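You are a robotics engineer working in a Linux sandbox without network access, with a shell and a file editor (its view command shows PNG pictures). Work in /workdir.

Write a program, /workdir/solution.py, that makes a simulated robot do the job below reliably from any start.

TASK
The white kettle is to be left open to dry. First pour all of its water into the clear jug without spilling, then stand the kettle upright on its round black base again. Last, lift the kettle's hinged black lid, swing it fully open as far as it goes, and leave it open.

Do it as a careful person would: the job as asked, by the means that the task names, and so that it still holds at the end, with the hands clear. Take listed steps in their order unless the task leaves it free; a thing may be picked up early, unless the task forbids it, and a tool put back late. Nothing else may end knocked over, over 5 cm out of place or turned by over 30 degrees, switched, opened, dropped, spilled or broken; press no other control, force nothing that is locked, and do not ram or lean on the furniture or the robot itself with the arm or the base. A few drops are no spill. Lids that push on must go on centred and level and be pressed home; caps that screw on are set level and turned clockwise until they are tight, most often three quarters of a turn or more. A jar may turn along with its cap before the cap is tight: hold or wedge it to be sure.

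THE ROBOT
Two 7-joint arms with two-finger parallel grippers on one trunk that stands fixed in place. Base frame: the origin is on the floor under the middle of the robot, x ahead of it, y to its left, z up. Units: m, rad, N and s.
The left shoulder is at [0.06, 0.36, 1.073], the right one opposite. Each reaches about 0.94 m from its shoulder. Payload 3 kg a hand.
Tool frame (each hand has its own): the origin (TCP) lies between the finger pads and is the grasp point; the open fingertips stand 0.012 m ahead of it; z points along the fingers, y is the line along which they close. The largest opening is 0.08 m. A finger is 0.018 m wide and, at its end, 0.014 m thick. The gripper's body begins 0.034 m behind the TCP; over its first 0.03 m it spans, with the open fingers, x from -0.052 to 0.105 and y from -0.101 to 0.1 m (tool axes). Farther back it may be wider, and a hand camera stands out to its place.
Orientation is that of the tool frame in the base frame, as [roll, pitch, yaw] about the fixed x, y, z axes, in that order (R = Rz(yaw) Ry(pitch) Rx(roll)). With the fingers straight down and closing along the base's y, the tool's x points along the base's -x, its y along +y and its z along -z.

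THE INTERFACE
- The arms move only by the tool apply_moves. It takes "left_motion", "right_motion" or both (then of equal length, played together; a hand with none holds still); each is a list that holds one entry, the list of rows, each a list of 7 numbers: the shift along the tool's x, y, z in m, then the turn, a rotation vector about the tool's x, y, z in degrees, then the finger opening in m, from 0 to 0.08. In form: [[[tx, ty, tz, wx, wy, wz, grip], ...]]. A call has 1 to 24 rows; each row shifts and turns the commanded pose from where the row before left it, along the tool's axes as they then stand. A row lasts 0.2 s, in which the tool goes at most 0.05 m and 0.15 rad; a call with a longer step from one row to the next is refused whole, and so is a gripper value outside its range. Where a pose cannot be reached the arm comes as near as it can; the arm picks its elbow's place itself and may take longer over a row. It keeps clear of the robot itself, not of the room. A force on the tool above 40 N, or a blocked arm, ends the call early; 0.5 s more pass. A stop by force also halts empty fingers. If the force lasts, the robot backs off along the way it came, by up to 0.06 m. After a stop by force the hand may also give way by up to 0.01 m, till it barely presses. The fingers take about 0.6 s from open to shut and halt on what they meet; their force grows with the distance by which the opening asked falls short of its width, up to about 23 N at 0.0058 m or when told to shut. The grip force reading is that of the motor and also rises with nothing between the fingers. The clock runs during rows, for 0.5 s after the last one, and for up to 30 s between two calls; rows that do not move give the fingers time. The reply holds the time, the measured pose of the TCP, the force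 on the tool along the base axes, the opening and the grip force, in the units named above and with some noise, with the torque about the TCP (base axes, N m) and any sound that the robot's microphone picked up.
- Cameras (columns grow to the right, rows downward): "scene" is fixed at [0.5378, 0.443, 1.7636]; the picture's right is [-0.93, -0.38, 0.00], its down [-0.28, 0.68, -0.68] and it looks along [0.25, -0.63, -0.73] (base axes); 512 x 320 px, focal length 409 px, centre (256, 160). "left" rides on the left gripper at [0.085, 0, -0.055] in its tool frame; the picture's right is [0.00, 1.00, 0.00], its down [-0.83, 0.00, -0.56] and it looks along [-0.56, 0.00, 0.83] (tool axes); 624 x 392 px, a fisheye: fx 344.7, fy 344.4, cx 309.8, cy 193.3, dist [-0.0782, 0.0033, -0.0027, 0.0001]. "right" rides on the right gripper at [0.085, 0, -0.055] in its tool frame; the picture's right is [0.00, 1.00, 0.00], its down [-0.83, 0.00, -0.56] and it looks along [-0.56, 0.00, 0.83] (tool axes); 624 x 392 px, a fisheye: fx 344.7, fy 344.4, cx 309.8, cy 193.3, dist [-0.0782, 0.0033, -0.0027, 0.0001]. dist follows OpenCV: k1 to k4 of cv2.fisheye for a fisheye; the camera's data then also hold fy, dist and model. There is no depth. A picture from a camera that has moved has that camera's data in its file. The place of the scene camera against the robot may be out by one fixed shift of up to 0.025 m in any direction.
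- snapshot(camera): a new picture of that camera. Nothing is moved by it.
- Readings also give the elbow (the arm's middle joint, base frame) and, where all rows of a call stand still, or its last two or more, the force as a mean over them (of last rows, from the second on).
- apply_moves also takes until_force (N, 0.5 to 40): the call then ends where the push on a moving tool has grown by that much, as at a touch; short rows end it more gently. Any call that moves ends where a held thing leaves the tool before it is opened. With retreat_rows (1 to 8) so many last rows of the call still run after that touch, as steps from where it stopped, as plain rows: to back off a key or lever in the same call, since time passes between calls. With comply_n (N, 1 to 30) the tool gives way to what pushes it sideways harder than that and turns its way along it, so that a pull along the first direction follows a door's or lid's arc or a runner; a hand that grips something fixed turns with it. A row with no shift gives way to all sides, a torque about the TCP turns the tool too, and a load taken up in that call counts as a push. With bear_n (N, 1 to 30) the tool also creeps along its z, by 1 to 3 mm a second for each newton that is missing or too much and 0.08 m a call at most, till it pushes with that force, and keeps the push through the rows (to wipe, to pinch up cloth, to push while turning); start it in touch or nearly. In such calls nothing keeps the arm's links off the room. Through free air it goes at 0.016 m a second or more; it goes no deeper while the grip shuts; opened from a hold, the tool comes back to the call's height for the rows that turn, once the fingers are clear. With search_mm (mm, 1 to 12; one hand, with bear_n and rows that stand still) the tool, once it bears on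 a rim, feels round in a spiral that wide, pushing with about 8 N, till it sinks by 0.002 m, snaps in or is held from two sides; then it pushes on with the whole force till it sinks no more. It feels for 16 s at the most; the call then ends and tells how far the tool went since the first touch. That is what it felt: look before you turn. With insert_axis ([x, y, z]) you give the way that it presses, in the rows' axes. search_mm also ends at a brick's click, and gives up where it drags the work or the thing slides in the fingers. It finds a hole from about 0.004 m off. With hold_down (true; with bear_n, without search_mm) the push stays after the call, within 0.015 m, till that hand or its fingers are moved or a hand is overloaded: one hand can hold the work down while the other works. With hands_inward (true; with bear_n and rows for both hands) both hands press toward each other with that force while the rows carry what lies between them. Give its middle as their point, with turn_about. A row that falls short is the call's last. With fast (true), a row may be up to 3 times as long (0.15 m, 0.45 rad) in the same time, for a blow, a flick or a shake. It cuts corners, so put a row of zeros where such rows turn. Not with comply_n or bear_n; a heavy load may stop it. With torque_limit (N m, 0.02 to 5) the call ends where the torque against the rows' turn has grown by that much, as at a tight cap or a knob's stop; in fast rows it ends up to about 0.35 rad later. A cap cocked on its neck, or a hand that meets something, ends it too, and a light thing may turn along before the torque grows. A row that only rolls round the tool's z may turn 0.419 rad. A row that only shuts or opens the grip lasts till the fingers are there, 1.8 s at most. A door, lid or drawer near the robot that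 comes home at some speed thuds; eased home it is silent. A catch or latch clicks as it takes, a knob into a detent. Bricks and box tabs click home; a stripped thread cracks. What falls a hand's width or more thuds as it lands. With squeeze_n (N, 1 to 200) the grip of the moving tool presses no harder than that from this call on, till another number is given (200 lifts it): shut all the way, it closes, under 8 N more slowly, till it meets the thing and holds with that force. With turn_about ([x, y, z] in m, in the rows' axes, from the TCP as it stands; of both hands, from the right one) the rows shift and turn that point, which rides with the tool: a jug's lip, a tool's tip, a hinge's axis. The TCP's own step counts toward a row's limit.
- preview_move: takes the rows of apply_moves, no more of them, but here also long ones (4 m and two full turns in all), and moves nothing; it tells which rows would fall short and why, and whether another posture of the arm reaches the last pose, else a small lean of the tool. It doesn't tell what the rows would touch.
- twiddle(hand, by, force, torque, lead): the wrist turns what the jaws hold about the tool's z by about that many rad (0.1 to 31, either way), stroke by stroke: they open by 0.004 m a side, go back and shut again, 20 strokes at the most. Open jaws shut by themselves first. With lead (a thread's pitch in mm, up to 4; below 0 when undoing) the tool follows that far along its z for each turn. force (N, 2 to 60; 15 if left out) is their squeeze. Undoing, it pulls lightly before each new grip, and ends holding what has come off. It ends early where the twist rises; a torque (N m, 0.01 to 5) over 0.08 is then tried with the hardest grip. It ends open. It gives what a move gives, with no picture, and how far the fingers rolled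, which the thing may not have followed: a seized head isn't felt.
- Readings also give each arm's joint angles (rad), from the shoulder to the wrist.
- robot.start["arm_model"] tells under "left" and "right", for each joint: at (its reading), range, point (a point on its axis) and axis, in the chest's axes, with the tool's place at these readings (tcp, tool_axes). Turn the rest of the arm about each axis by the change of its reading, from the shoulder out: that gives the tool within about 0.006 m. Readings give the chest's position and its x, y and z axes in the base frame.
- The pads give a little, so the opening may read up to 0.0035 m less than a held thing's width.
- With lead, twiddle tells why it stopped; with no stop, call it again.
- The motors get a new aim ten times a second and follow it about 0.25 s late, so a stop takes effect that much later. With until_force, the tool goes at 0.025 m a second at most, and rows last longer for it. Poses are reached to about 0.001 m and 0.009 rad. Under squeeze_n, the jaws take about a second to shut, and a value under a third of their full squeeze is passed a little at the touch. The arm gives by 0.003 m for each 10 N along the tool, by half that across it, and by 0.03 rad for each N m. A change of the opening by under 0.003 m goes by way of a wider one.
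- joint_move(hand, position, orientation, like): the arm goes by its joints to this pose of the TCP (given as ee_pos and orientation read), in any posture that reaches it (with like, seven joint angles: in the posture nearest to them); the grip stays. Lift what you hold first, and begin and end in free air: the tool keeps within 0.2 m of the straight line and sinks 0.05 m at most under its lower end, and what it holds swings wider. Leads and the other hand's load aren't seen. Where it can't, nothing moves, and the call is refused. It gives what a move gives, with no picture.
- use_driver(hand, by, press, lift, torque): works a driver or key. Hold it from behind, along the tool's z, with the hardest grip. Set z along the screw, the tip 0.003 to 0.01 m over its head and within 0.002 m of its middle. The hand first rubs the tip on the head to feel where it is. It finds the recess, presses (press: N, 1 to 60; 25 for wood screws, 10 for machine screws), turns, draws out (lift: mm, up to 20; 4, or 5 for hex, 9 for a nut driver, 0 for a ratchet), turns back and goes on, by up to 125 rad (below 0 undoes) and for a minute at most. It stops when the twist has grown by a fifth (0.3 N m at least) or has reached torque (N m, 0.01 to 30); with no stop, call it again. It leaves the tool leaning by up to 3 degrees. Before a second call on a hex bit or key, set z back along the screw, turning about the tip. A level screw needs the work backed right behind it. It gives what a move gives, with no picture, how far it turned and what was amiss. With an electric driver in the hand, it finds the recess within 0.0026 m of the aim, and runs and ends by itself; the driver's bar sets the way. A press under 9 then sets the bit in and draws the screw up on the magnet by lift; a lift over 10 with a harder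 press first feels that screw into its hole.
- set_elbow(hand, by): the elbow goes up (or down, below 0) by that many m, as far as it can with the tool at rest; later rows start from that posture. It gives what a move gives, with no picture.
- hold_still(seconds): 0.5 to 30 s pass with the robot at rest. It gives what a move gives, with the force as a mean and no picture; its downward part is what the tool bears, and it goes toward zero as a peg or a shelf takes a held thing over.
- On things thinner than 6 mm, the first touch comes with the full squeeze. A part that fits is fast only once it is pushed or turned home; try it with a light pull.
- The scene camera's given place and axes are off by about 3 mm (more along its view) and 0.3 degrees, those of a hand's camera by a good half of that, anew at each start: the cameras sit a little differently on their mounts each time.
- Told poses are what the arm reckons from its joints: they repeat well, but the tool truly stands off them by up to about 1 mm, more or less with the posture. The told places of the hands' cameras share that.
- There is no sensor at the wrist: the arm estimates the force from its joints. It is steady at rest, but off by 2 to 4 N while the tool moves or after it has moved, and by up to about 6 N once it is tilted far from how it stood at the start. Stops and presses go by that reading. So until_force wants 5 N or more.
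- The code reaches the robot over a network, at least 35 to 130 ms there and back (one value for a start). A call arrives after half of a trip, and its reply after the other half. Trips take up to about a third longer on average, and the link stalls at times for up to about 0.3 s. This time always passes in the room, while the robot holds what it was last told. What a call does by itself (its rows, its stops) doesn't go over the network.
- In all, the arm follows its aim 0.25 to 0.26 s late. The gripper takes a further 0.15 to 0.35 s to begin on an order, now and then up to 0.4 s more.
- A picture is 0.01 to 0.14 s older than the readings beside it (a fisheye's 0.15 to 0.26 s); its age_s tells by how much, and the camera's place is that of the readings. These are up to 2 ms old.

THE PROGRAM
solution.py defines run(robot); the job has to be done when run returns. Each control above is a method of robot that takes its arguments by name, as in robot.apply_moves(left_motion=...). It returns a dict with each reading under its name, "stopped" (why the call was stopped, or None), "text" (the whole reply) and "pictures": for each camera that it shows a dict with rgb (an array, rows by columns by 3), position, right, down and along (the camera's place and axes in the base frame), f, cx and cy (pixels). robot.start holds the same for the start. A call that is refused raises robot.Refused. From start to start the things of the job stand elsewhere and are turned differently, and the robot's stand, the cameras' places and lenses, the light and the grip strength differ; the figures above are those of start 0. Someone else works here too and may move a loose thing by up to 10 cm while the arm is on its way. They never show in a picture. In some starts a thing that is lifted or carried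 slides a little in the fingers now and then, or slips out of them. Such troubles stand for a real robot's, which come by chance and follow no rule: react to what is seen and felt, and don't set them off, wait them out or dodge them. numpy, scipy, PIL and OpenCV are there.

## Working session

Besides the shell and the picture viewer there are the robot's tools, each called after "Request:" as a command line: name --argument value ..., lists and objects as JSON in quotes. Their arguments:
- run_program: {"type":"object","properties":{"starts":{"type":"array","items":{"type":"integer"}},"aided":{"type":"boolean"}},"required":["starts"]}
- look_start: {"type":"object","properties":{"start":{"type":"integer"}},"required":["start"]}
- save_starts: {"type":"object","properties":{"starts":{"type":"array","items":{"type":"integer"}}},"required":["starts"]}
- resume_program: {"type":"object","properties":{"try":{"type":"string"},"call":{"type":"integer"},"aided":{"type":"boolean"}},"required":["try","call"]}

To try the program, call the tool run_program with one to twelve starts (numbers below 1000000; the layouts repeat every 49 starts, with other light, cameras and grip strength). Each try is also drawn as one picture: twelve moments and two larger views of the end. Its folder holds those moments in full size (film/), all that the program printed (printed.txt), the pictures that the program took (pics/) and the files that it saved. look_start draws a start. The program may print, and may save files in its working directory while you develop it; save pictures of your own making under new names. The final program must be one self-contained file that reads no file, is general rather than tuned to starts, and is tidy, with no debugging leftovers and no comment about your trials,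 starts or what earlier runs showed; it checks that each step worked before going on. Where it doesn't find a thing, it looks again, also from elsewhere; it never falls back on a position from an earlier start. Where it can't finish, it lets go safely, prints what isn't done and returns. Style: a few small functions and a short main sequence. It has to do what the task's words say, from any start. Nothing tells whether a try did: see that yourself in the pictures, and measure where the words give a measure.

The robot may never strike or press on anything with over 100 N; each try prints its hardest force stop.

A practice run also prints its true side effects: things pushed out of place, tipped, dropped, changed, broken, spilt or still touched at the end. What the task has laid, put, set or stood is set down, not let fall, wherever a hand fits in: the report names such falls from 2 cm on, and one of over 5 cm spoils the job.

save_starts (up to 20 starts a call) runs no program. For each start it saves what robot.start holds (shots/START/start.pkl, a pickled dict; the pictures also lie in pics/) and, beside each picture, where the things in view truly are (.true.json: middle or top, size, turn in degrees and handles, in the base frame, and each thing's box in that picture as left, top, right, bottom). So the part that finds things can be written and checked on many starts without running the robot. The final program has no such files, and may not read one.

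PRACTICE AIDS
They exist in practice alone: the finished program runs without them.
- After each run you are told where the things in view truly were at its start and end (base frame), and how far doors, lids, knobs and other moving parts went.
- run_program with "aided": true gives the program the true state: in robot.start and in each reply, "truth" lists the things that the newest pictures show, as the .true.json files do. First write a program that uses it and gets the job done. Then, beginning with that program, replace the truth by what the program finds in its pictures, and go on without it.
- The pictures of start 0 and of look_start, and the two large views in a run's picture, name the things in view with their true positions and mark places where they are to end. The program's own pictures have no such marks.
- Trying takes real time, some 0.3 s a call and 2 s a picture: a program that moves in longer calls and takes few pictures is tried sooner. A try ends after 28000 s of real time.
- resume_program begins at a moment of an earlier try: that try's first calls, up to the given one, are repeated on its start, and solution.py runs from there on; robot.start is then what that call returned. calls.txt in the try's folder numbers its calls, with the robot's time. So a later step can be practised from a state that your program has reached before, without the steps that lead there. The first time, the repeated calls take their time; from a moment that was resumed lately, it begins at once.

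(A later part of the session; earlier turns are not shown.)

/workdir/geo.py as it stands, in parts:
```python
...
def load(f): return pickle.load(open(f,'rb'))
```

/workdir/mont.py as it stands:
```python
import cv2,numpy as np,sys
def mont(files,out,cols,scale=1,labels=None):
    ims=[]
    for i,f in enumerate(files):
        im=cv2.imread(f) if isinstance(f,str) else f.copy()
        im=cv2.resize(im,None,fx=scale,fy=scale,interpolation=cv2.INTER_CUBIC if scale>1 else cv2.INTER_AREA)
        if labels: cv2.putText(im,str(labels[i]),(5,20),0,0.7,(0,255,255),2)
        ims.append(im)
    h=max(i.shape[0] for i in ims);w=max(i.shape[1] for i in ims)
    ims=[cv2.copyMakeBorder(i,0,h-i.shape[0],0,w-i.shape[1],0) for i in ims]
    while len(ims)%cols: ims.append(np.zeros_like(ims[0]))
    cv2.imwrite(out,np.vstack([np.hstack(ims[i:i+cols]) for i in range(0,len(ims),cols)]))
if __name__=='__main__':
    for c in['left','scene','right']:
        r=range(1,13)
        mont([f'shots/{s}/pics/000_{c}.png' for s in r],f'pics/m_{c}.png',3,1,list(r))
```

```bash
cd /workdir && ls runs | head -30; ls runs/012_start5 | head -80; cat runs/012_start5/log.txt | cut -c1-330; cat data.py; cat tk2.py
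```

```text
004_start1
005_start1
006_start0
007_start0
008_start0
009_start0
010_start2
011_start3
011_start4
012_start10
012_start11
012_start12
012_start13
012_start14
012_start15
012_start16
012_start5
012_start6
012_start7
012_start8
012_start9
calls.txt
film
film.png
log.txt
pics
printed.txt
solution.py
start.pkl
v_00jug_left.pkl
v_01kettle_right.pkl
v_02post_right.pkl
v_03atpost_right.pkl
v_04turned_right.pkl
v_05bar_left.pkl
v_06grip_left.pkl
v_07grip_right.pkl
v_08lift_left.pkl
v_09lift_right.pkl
v_10up_right.pkl
v_11ready_left.pkl
v_12ready_right.pkl
v_13pour60_left.pkl
v_14pour60_right.pkl
v_15pour70_right.pkl
v_16pour77_left.pkl
v_17pour77_right.pkl
v_18pour84_right.pkl
v_19pour91_left.pkl
v_20pour91_right.pkl
v_21pour98_right.pkl
v_22pour105_right.pkl
v_23pour112_left.pkl
v_24pour112_right.pkl
v_25drained_right.pkl
v_26back_left.pkl
v_27back_right.pkl
v_28down_right.pkl
v_29down_left.pkl
v_30down_right.pkl
v_31touch_right.pkl
v_32stood_right.pkl
v_33knob_right.pkl
v_34atknob_right.pkl
v_35lid75_right.pkl
v_36lid86_right.pkl
v_37end_right.pkl
jug t 3.0 K [ 0.78   -0.1515  0.8001] head 90.0 tilt 0.1 lid -0.0 
kettle t 6.4 K [ 0.78   -0.1515  0.8001] head 90.0 tilt 0.1 lid -0.0 
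post t 9.4 K [ 0.78   -0.1515  0.8001] head 90.0 tilt 0.1 lid -0.0 
atpost t 11.9 K [ 0.78   -0.1515  0.8001] head 90.0 tilt 0.1 lid -0.0 
turned t 23.3 K [ 0.7801 -0.1526  0.8001] head 57.2 tilt 0.1 lid -0.0 
bar t 29.1 K [ 0.7801 -0.1526  0.8001] head 57.2 tilt 0.1 lid -0.0 
grip t 35.6 K [ 0.7804 -0.1526  0.8002] head 56.9 tilt 0.2 lid -0.0 tcp [-88.  -2. 194.] rel [0.  0.4 0.3] lip [ -31. -279.    0.] Fz 0.0 w 0.025 27.0 [ 0.7  1.   0.1  1.1 -2.5  0.6 -2.1]
lift t 40.2 K [ 0.7749 -0.1657  0.8281] head 57.0 tilt 4.0 lid -0.0 tcp [-88.  -3. 195.] rel [ 0.1  4.  -0.4] lip [ -30. -278.   22.] Fz -12.9 w 0.0246 26.9 [ 0.7  0.9  0.1  1.1 -2.5  0.6 -2.1]
up t 43.8 K [ 0.7703 -0.1672  0.9234] head 57.6 tilt 5.1 lid -0.0 tcp [-88.  -2. 195.] rel [ 0.7  9.  -0.5] lip [ -31. -277.  116.] Fz -10.6 w 0.0265 27.2 [ 0.7  0.8  0.1  1.1 -2.3  0.5 -2.4]
ready t 55.9 K [ 0.7963 -0.0307  1.0705] head 75.8 tilt 41.1 lid -0.0 tcp [-89.  -2. 195.] rel [ 0.6  5.3 -0.4] lip [ -8. -32. 169.] Fz -11.3 w 0.0252 27.0 [ 0.4  0.5  0.   1.3 -1.9  0.3 -2.1]
pour60 t 59.0 K [ 0.796  -0.0255  1.0133] head 75.4 tilt 55.6 lid -0.0 tcp [-89.  -2. 194.] rel [0.9 1.  0.2] lip [-1. -7. 60.] Fz -9.3 w 0.0252 26.8 [ 0.2  0.5  0.1  1.4 -2.3  0.2 -1.4]
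pour70 t 61.5 K [ 0.7925 -0.041   1.046 ] head 76.0 tilt 69.0 lid -0.0 tcp [-89.  -2. 195.] rel [1.2 0.3 0.5] lip [ -6. -15.  41.] Fz -10.6 w 0.0252 26.8 [ 0.1  0.5  0.2  1.4 -2.4  0.2 -1.1]
pour77 t 67.6 K [ 0.7909 -0.0385  1.0672] head 75.6 tilt 75.8 lid -0.0 tcp [-88.  -2. 195.] rel [ 2.2 -1.1  0.8] lip [ -6. -14.  36.] Fz -10.9 w 0.0256 26.6 [ 0.   0.5  0.3  1.3 -2.5  0.1 -0.9]
pour84 t 73.3 K [ 0.7941 -0.028   1.077 ] head 75.2 tilt 79.8 lid -0.0 tcp [-87.  -3. 194.] rel [ 2.5 -5.5  1.9] lip [-2. -6. 30.] Fz -11.8 w 0.0273 27.0 [-0.1  0.5  0.4  1.3 -2.7  0.1 -0.7]
pour91 t 79.9 K [ 0.7959 -0.0249  1.1032] head 75.5 tilt 88.4 lid -0.0 tcp [-87.  -2. 195.] rel [ 3.2 -8.1  2.4] lip [ -4. -10.  24.] Fz -8.8 w 0.0283 27.3 [-0.2  0.6  0.5  1.3 -2.7  0.1 -0.5]
pour98 t 85.9 K [ 0.7986 -0.0186  1.1347] head 75.8 tilt 97.9 lid 0.1 tcp [-87.  -2. 195.] rel [ 3.2 -8.3  2.5] lip [ -6. -17.  22.] Fz -10.0 w 0.0283 27.3 [-0.4  0.6  0.7  1.3 -2.8  0.1 -0.4]
pour105 t 91.0 K [ 0.8013 -0.0046  1.1578] head 75.6 tilt 104.8 lid 0.2 tcp [-87.  -2. 195.] rel [ 3.7 -8.6  2.9] lip [ -6. -17.  22.] Fz -9.4 w 0.0283 27.1 [-0.5  0.7  1.   1.3 -2.7  0.2 -0.5]
pour112 t 96.2 K [0.8066 0.0127 1.1799] head 75.4 tilt 112.2 lid 0.4 tcp [-87.  -2. 194.] rel [ 4.1 -8.5  3.4] lip [ -3. -17.  21.] Fz -7.0 w 0.0283 26.8 [-0.7  0.9  1.1  1.4 -2.7  0.2 -0.5]
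drained t 99.9 K [0.8066 0.0127 1.1799] head 75.4 tilt 112.2 lid 0.4 tcp [-87.  -2. 194.] rel [ 4.1 -8.5  3.4] lip [ -3. -17.  21.] Fz -7.8 w 0.0283 27.0 [-0.7  0.9  1.1  1.4 -2.7  0.2 -0.5]
back t 121.1 K [ 0.7614 -0.1828  0.9175] head 55.9 tilt 9.7 lid -0.0 tcp [-86.  -3. 195.] rel [3.5 1.3 3.1] lip [ -29. -280.  102.] Fz -7.6 w 0.0237 27.2 [ 0.4  0.9  0.6  1.1 -2.6  0.5 -2.2]
down t 124.8 K [ 0.7803 -0.151   0.8408] head 57.0 tilt 0.4 lid -0.0 tcp [-85.  -2. 195.] rel [3.8 1.3 3.5] lip [ -31. -278.   41.] Fz -9.9 w 0.0237 26.9 [ 0.4  1.   0.5  1.2 -2.8  0.7 -2.2]
down t 126.6 K [ 0.7799 -0.1507  0.8121] head 56.9 tilt 0.3 lid -0.0 tcp [-85.  -2. 194.] rel [3.8 1.4 3.4] lip [ -30. -277.   12.] Fz -7.3 w 0.0237 27.0 [ 0.4  1.   0.5  1.2 -2.8  0.7 -2.2]
STOP stopped in row 15 (left hand): the force on the tool changed by as much as was asked; the commanded pose now lies on the row's line, as far along as the tool got
touch t 130.2 K [ 0.7804 -0.1527  0.7999] head 56.8 tilt 0.1 lid -0.0 tcp [-86.  -2. 195.] rel [3.6 1.5 3.4] lip [ -30. -278.   -0.] Fz -4.9 w 0.0237 27.1 [ 0.5  1.   0.4  1.2 -2.8  0.7 -2.1]
stood t 140.6 K [ 0.7804 -0.1527  0.7999] head 56.8 tilt 0.1 lid -0.0 
knob t 143.4 K [ 0.7804 -0.1527  0.7999] head 56.8 tilt 0.1 lid -0.0 
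 t 146.2 p [0.7863, -0.1405, 1.0375] o [-3.142, 0.257, -2.15] F [1.4, -0.6, 0.8] T [0.05, 0.0, 0.02] w 0.05 0.0 q [0.272, 0.597, -0.019, 1.353, 0.216, 1.011, -0.831] stop None
 t 149.2 p [0.7867, -0.1409, 1.0377] o [3.141, 0.258, -2.15] F [2.7, -1.1, 1.4] T [0.05, 0.16, -0.01] w 0.0233 8.0 q [0.272, 0.599, -0.019, 1.351, 0.215, 1.011, -0.831] stop None
atknob t 149.2 K [ 0.7801 -0.1527  0.7998] head 57.1 tilt 0.2 lid -0.0 
 t 156.6 p [0.7444, -0.2062, 1.0935] o [-3.138, 1.054, -2.152] F [2.4, 0.7, 2.0] T [-0.17, 0.01, -0.02] w 0.0233 8.3 q [-0.166, 0.264, 0.314, 1.895, 1.34, 0.679, -1.868] stop None
lid75 t 156.6 K [ 0.7789 -0.1529  0.7997] head 57.5 tilt 0.3 lid 75.4 
 t 158.3 p [0.7372, -0.2187, 1.0927] o [-3.136, 1.18, -2.145] F [3.0, 2.4, 4.6] T [-0.14, -0.04, -0.03] w 0.0233 7.6 q [-0.223, 0.25, 0.325, 1.943, 1.527, 0.764, -2.051] stop None
lid86 t 158.3 K [ 0.7801 -0.1528  0.8013] head 57.3 tilt 1.1 lid 82.0 
end t 167.1 K [ 0.7796 -0.1517  0.8   ] head 57.2 tilt 0.2 lid 82.0 
import glob,pickle,os,re,json,numpy as np
from scipy.spatial.transform import Rotation as Rot
def kpose(tr):
    T={t['name']:t for t in tr}
    if 'kettle' not in T or 'kettle lid' not in T: return None
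    k=T['kettle'];l=T['kettle lid']
    M=np.array([[-0.0315,0,0.114],[-0.125,0,0.129],[-0.062,0,0.215],[-0.062,-0.1,0.215]]); W=np.array([k['centre'],k['handles'][0],l['pivot'],np.array(l['pivot'])+0.1*np.array(l['axis'])])
    R=Rot.align_vectors(W-W.mean(0),M-M.mean(0))[0].as_matrix(); K=np.eye(4);K[:3,:3]=R;K[:3,3]=W.mean(0)-R@M.mean(0); return K
def jpos(tr):
    for j in tr:
        if j['name']=='water jug':
            a=np.radians(j['yaw']); return np.array([j['centre'][0]-0.0245*np.cos(a),j['centre'][1]-0.0245*np.sin(a),0.8]),j['yaw']
def hand(r,h):
    M=np.eye(4);M[:3,:3]=Rot.from_euler('xyz',r[h+'_orientation']).as_matrix();M[:3,3]=r[h+'_ee_pos'];return M
def groups(d):
    G=[];J=None
    for f in sorted(glob.glob(d+'/v_*.pkl')):
        m=re.match(r'v_\d\d(.*)_(\w+)\.pkl',os.path.basename(f)); c=pickle.load(open(f,'rb'))
        if not(G and G[-1]['name']==m[1] and m[2] not in G[-1]['pics'] and 'right' not in G[-1]['pics']): G.append(dict(name=m[1],pics={},tr=[],read=c['read'],run=d))
        G[-1]['pics'][m[2]]=c; G[-1]['tr']+=c['truth']
    for g in G:
        g['K']=kpose(g['tr']); J=jpos(g['tr']) or J; g['J']=J
        g['lid']=([t['now'] for t in g['tr'] if t['name']=='kettle lid']+[None])[0]
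    return G
def shot(s):
    st=pickle.load(open(f'shots/{s}/start.pkl','rb')); tr=[t for c in('scene','left','right') for t in json.load(open(f'shots/{s}/pics/000_{c}.true.json'))['things']]
    return st,kpose(tr),jpos(tr)
RUNS=[f'runs/012_start{s}' for s in range(5,17)]
from data import *
import time,sys
from mont import mont
exec(open('fin/p1.py').read()); exec(open('fin/p2.py').read())
np.set_printoptions(linewidth=200,suppress=True)
rng=np.random.default_rng(0); sc=np.array([1e3]*3+[57.3]*3)
def rep(nm,E): E=np.array(E); print(nm.ljust(13),'mean',np.round(E.mean(0),1),'max',np.round(np.abs(E).max(0),1),'share',np.round([E[:,-1].min(),E[:,-1].mean()],2))
def draw(pic,K,outline):
    im=pic.data['rgb'][...,::-1]; im=(255*(im/255.)**0.7).astype(np.uint8).copy(); rows=outline(apply(inv(K),pic.eye)); off,f,_,_=edges(pic,K,rows,3)
    u,v=pic.pixels(apply(K,rows[:,:3]))
    for i in range(len(rows)): cv2.circle(im,(int(u[i]+.5),int(v[i]+.5)),1,(0,255,0) if f[i] and abs(off[i])<1.5 else (0,0,255),-1)
    return im[::-1,::-1].copy() if pic.axes[1][2]>0.05 else im
if __name__=='__main__':
  GS=[groups(d) for d in RUNS]; D={}; ims=[]
  for G in GS:
    hold=None
    for g in G:
        pic=Picture(g['pics'].get('right') or g['pics']['left']); K=g['K']
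        if g['name'] in('kettle','turned','bar'):
            guess=stand(K[:3,3]+rng.uniform(-1,1,3)*[.02,.02,.025],heading(K)+rng.uniform(-5,5)); r=search([pic],seated_outline,[guess@turn(Z,a) for a in(-8,0,8)],grid(.032,.032,.032,.008),.006)
            r,s=refine(pic,seated_outline,r,r,(.02,.02,.02,.002,.002,.3)); D.setdefault(g['name']+'freez',[]).append([*twist(inv(K)@r)*sc,s])
        if g['name'] in('post','bar','knob'):
            guess=stand(K[:3,3]+rng.uniform(-1,1,3)*[.005,.005,.003],heading(K)+rng.uniform(-1,1))
            r,s=refine(pic,seated_outline,guess,guess,(.006,.006,.003,.002,.002,.02)); D.setdefault(g['name']+'local',[]).append([*twist(inv(K)@r)*sc,s])
            if s<0.66: ims.append(draw(pic,r,seated_outline))
        if g['name']=='turned': K0=seated_kettle(pic,K); bias=K0[:3,3]-K[:3,3]
        if g['name']=='grip': hold=inv(K0)@hand(g['read'],'left')
        if g['name']=='stood': hold=None
        if g['name']=='back':
            b=search([pic],base_outline,[K0],grid(.13,.13,0,.004),.004); b,s=refine(pic,base_outline,b,b,(.02,.02,.0005,.001,.001,.001)); D.setdefault('base',[]).append([*(b[:3,3]-G[1]['K'][:3,3]-bias)*1e3,s])
        if hold is not None:
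            H=hand(g['read'],'left'); low=g['name'] in('grip','lift','down','touch'); lo=lifted_outline
            if low: lifted_outline=standing_outline
            r=held_kettle(pic,H@inv(hold)); s=refine(pic,lifted_outline,r,r,[1e-5]*6)[1]
            if g['name'] in('down','touch') and G is GS[8]: ims.append(draw(pic,r,lifted_outline))
            lifted_outline=lo; hold=inv(r)@H
            if low or g['name']=='back': D.setdefault(g['name'],[]).append([*twist(inv(pose(bias)@K)@r)*sc,s])
  for k,E in D.items(): rep(k,E)
  mont(ims[:9],'pics/a.png',3)
```

```bash
cd /workdir && python -c "
import pickle
s=pickle.load(open('runs/012_start5/start.pkl','rb'))
for k,v in s.items():
    if k not in('pictures','arm_model','truth','text'): print(k,v)
print(s['text'][:1500])
print(s['pictures']['left'].keys())
for t in s['truth']: print(t)
"; head -50 runs/012_start5/calls.txt; cat mont.py vw.py
```

```text
stopped None
time 0.0
left_ee_pos [0.4764, 0.0938, 1.3646]
left_orientation [3.141, 0.0, -3.141]
left_wrist_force [0.0, 0.0, 0.0]
left_wrist_torque [0.0, 0.0, 0.0]
left_gripper_width 0.08
left_finger_force 0.0
left_joint angles [0.482, -0.086, 0.08, 1.4, 0.007, 1.826, 0.564]
left_elbow [0.106, 0.3291, 1.3951]
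right_ee_pos [0.4195, -0.2435, 1.342]
right_orientation [-3.141, 0.0, -3.14]
right_wrist_force [0.0, 0.0, 0.0]
right_wrist_torque [0.0, 0.0, 0.0]
right_gripper_width 0.08
right_finger_force 0.1
right_joint angles [0.096, -0.48, 0.147, 1.843, 0.068, 1.773, 0.237]
right_elbow [-0.0141, -0.3549, 1.3909]
chest position [0.0002, 0.0002, 1.073]
chest axes [[1.0, 0.0, 0.0], [0.0, 1.0, 0.0], [0.0, 0.0, 1.0]]
time: 0.0
left_ee_pos: [0.4764, 0.0938, 1.3646]
left_orientation: [3.141, 0.0, -3.141]
left_wrist_force: [0.0, 0.0, 0.0]
left_wrist_torque: [0.0, 0.0, 0.0]
left_gripper_width: 0.08
left_finger_force: 0.0
left_joint angles: [0.482, -0.086, 0.08, 1.4, 0.007, 1.826, 0.564]
left_elbow: [0.106, 0.3291, 1.3951]
right_ee_pos: [0.4195, -0.2435, 1.342]
right_orientation: [-3.141, 0.0, -3.14]
right_wrist_force: [0.0, 0.0, 0.0]
right_wrist_torque: [0.0, 0.0, 0.0]
right_gripper_width: 0.08
right_finger_force: 0.1
right_joint angles: [0.096, -0.48, 0.147, 1.843, 0.068, 1.773, 0.237]
right_elbow: [-0.0141, -0.3549, 1.3909]
chest position: [0.0002, 0.0002, 1.073]
chest axes: [[1.0, 0.0, 0.0], [0.0, 1.0, 0.0], [0.0, 0.0, 1.0]]
dict_keys(['position', 'right', 'down', 'along', 'f', 'cx', 'cy', 'fy', 'dist', 'model', 'age_s', 'rgb'])
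{'name': 'kettle', 'centre': [0.78, -0.183, 0.914], 'size': [0.219, 0.156, 0.196], 'yaw': -90.0, 'tilt': 0, 'foot_top_z': [0.816, 1.012], 'handles': [[0.78, -0.277, 0.929]]}
{'name': 'water jug', 'centre': [0.875, 0.198, 0.905], 'size': [0.175, 0.119, 0.21], 'yaw': 20.0, 'tilt': 0, 'foot_top_z': [0.8, 1.01], 'handles': [[0.95, 0.227, 0.934]]}
{'name': 'kettle lid', 'centre': [0.781, -0.155, 1.015], 'handles': [[0.78, -0.139, 1.038]], 'moves': 'turns', 'axis': [1.0, 0.0, 0.0], 'pivot': [0.78, -0.214, 1.015], 'now': -0.0, 'shut_open': [0.0, 82.0]}
1 3.0 s apply_moves
2 3.0 s snapshot
3 6.4 s apply_moves
4 6.5 s snapshot
5 9.4 s apply_moves
6 9.5 s snapshot
7 11.9 s apply_moves
8 11.9 s snapshot
9 13.3 s apply_moves
10 17.6 s apply_moves
11 18.8 s apply_moves
12 20.3 s apply_moves
13 23.3 s apply_moves
14 23.3 s snapshot
15 27.6 s joint_move
16 29.1 s apply_moves
17 29.2 s snapshot
18 32.2 s apply_moves
19 34.0 s apply_moves
20 35.6 s hold_still
21 35.6 s snapshot
22 35.7 s snapshot
23 38.7 s apply_moves
24 40.2 s hold_still
25 40.4 s snapshot
26 40.5 s snapshot
27 43.8 s apply_moves
28 43.9 s snapshot
29 47.4 s apply_moves
30 52.7 s apply_moves
31 55.9 s apply_moves
32 56.0 s snapshot
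33 56.0 s snapshot
34 59.0 s apply_moves
35 59.1 s snapshot
36 59.1 s snapshot
37 61.5 s apply_moves
38 61.6 s snapshot
39 66.1 s apply_moves
40 67.6 s hold_still
41 67.7 s snapshot
42 67.8 s snapshot
43 71.7 s apply_moves
44 73.3 s hold_still
45 73.3 s snapshot
46 78.3 s apply_moves
47 79.9 s hold_still
48 79.9 s snapshot
49 80.0 s snapshot
50 84.4 s apply_moves
import cv2,numpy as np,sys
def mont(files,out,cols,scale=1,labels=None):
    ims=[]
    for i,f in enumerate(files):
        im=cv2.imread(f) if isinstance(f,str) else f.copy()
        im=cv2.resize(im,None,fx=scale,fy=scale,interpolation=cv2.INTER_CUBIC if scale>1 else cv2.INTER_AREA)
        if labels: cv2.putText(im,str(labels[i]),(5,20),0,0.7,(0,255,255),2)
        ims.append(im)
    h=max(i.shape[0] for i in ims);w=max(i.shape[1] for i in ims)
    ims=[cv2.copyMakeBorder(i,0,h-i.shape[0],0,w-i.shape[1],0) for i in ims]
    while len(ims)%cols: ims.append(np.zeros_like(ims[0]))
    cv2.imwrite(out,np.vstack([np.hstack(ims[i:i+cols]) for i in range(0,len(ims),cols)]))
if __name__=='__main__':
    for c in['left','scene','right']:
        r=range(1,13)
        mont([f'shots/{s}/pics/000_{c}.png' for s in r],f'pics/m_{c}.png',3,1,list(r))
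import sys,glob,pickle,os
from mont import mont
d=sorted(glob.glob('runs/*'))[-1] if len(sys.argv)<2 or sys.argv[1]=='-' else glob.glob('runs/'+sys.argv[1]+'*')[0]
pat=sys.argv[2] if len(sys.argv)>2 else ''
fs=sorted(glob.glob(d+f'/v_{pat}*.pkl'))
ims=[]
for f in fs:
    c=pickle.load(open(f,'rb')); im=c['rgb'][...,::-1]
    if c['down'][2]>0.05 : im=im[::-1,::-1]
    ims.append(im.copy())
mont(ims,'pics/a.png',3 if len(ims)<13 else 5,1 if len(ims)<13 else 0.6,[os.path.basename(f)[2:-4] for f in fs])
```

View /workdir/runs/012_start5/film.png

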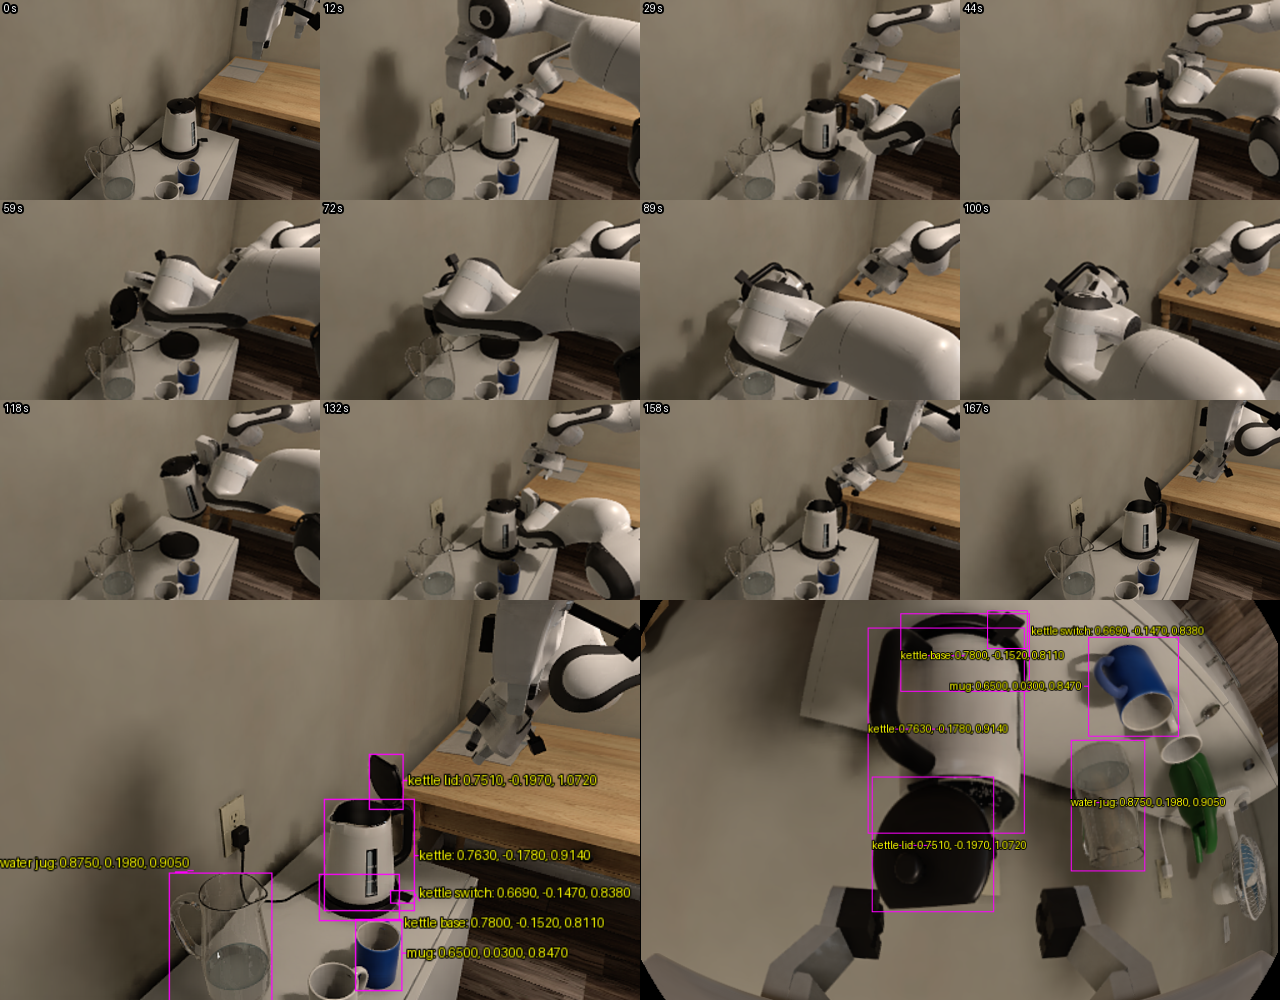

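```bash
cd /workdir && cat tk5.py; echo ----; cat tk4.py; echo ----; cat tj3.py; ls runs/012_start5/pics | head -5; cat runs/012_start5/printed.txt
```

```text
from tk2 import *
import tk2
GS=[groups(d) for d in RUNS]; D={}
_ref=tk2.refine; shares=[]
def rf(*a,**k):
    r=_ref(*a,**k); shares.append(r[1]); return r
tk2.refine=rf
def add(k,K,r):
    if r is None: print('NONE',k,np.round(shares,2))
    else: D.setdefault(k,[]).append([*twist(inv(K)@r)*sc,max(shares)])
    shares.clear()
t=time.time()
for G in GS:
    for g in G:
        pic=Picture(g['pics'].get('right') or g['pics']['left']); K=g['K']; n=g['name']
        if n in('kettle','turned','stood'):
            for big in(0,1):
                guess=stand(K[:3,3]+rng.uniform(-1,1,3)*([.1,.1,.02] if big else [.006,.006,.003]),heading(K)+rng.uniform(-1,1)*(35 if big else 4)); r=standing_kettle(pic,guess); add(n+str(big),K,r)
                if not big: K0=r
            if n!='kettle':
                b=base_near(pic,K0[:3,3],lambda e:ring(e,0.0898,0.0015,1,-1)); add('kettle-base',pose(K[:3,3]-G[1]['K'][:3,3]),None if b is None else pose(K0[:3,3]-b))
        if n in('post','bar','knob'):
            guess=stand(K[:3,3]+rng.uniform(-1,1,3)*[.005,.005,.003],heading(K)+rng.uniform(-1,1)); add(n,K,kettle_still_there(pic,guess))
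            for i in range(4):
                a=rng.uniform(0,7); guess=pose(rng.uniform(.02,.1)*np.array([np.cos(a),np.sin(a),0]))@K; r=kettle_still_there(pic,guess)
                if r is not None and np.linalg.norm((r-K)[:3,3])>.006: print('false',n,shares,np.round((r-K)[:3,3],3))
                shares.clear()
        if n=='back':
            for bz in(.0005,.002,.01):
                tk2.BZ=bz; b=base_near(pic,K0[:3,3]+rng.uniform(-.1,.1,3)*[1,1,0]); r=held_kettle(pic,K,lifted_outline); add('base%g'%bz,pose(K[:3,3]-G[1]['K'][:3,3]),pose(r[:3,3]-b))
            tk2.BZ=.001
        if n=='end': a=lid_angle(pic,K); print(round(a,1),round(max(shares),2),end='; '); shares.clear()
        if n=='kettle': print(round(lid_angle(pic,K),1),end=' '); shares.clear()
print(time.time()-t)
for k,E in D.items(): rep(k,E)
----
from tk2 import *
import tk2
GS=[groups(d) for d in RUNS]
def nolid(e): return unhidden(e,handle_outline(e),band_top(e))
def knob(e): return unhidden(e,handle_outline(e),band_top(e),lid_outline(e)[-8:])
for nm,o,lh in(('stand8',standing_outline,.008),('stand7',standing_outline,.007),('stand6',standing_outline,.006),('nolid',nolid,.008),('knob',knob,.008)):
  tk2.LH=lh; D={}
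  for G in GS:
    hold=None
    for g in G:
        pic=Picture(g['pics'].get('right') or g['pics']['left']); K=g['K']
        if g['name']=='turned': K0=seated_kettle(pic,K)
        if g['name']=='grip': hold=inv(K0)@hand(g['read'],'left')
        if g['name']=='stood': hold=None
        if g['name']=='back':
            b=search([pic],base_outline,[K0],grid(.13,.13,0,.004),.004); b,s=refine(pic,base_outline,b,b,(.02,.02,.0005,.001,.001,.001)); bias=b[:3,3]-G[1]['K'][:3,3]
        if hold is not None:
            H=hand(g['read'],'left'); low=g['name'] in('grip','lift','down','touch'); oo=o if low else lifted_outline
            if g['name'][:4] in('pour','drai'): hold=inv(K)@H; continue
            r=held_kettle(pic,H@inv(hold),oo); s=refine(pic,oo,r,r,[1e-5]*6)[1]; hold=inv(r)@H
            if g['name'] in('back','down','touch'): D.setdefault(g['name'],[]).append([*twist(inv(pose(bias)@K@pose(.016*Z))@r@pose(.016*Z))*sc,s])
  for k,E in D.items(): rep(nm+k,E)
----
import pickle,numpy as np
out=pickle.load(open('/tmp/jf.pkl','rb'))
pos=lambda a:np.maximum(a,0.03)
V={'base':lambda F:(F['fN']+F['fF']+F['foot']+2*F['rim'])/5,
'base+col':lambda F:(F['fN']+F['fF']+F['foot']+2*F['rim']+2*F['col'])/7,
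'geo':lambda F:(pos(F['fN'])*pos(F['fF'])*pos(F['foot'])*pos(F['rim']))**.25,
'geocol':lambda F:(pos(F['fN'])*pos(F['fF'])*pos(F['foot'])*pos(F['rim'])*pos(F['col']))**.2,
'geocol2':lambda F:(pos((F['fN']+F['fF']+F['foot'])/3)*pos(F['rimq'])*pos(F['col']))**(1/3),
'geocol3':lambda F:(pos((F['fN']+F['fF']+F['foot'])/3)*pos(F['rim'])*pos(F['col']))**(1/3),
'peak':lambda F:(F['fNp']+F['fFp']+F['footp']+2*F['rimq'])/5,
'peakcol':lambda F:(F['fNp']+F['fFp']+F['footp']+2*F['rimq']+2*F['col'])/7,
'qcol':lambda F:(F['fN']+F['fF']+F['foot']+2*F['rimq']+2*F['col'])/7,
'col':lambda F:F['col']}
for k,f in V.items():
    s=k.ljust(9)
    for nm,L in out.items():
        R=np.array([[f(F)[~far].max(),f(F)[far].max()] for F,far,e in L]); s+=' | %s %.2f %.2f %.2f'%(nm[:6],R[:,0].min(),R[:,1].max(),(R[:,0]-R[:,1]).min())
    print(s)
for nm in('readyright','pour70right','jugleft','start'):
    print(nm,[np.round(1e3*e[far][V['base+col'](F)[far].argmax()][:2]).astype(int).tolist() for F,far,e in out[nm]])
000_left.json
000_left.png
000_right.json
000_right.png
000_scene.json
```

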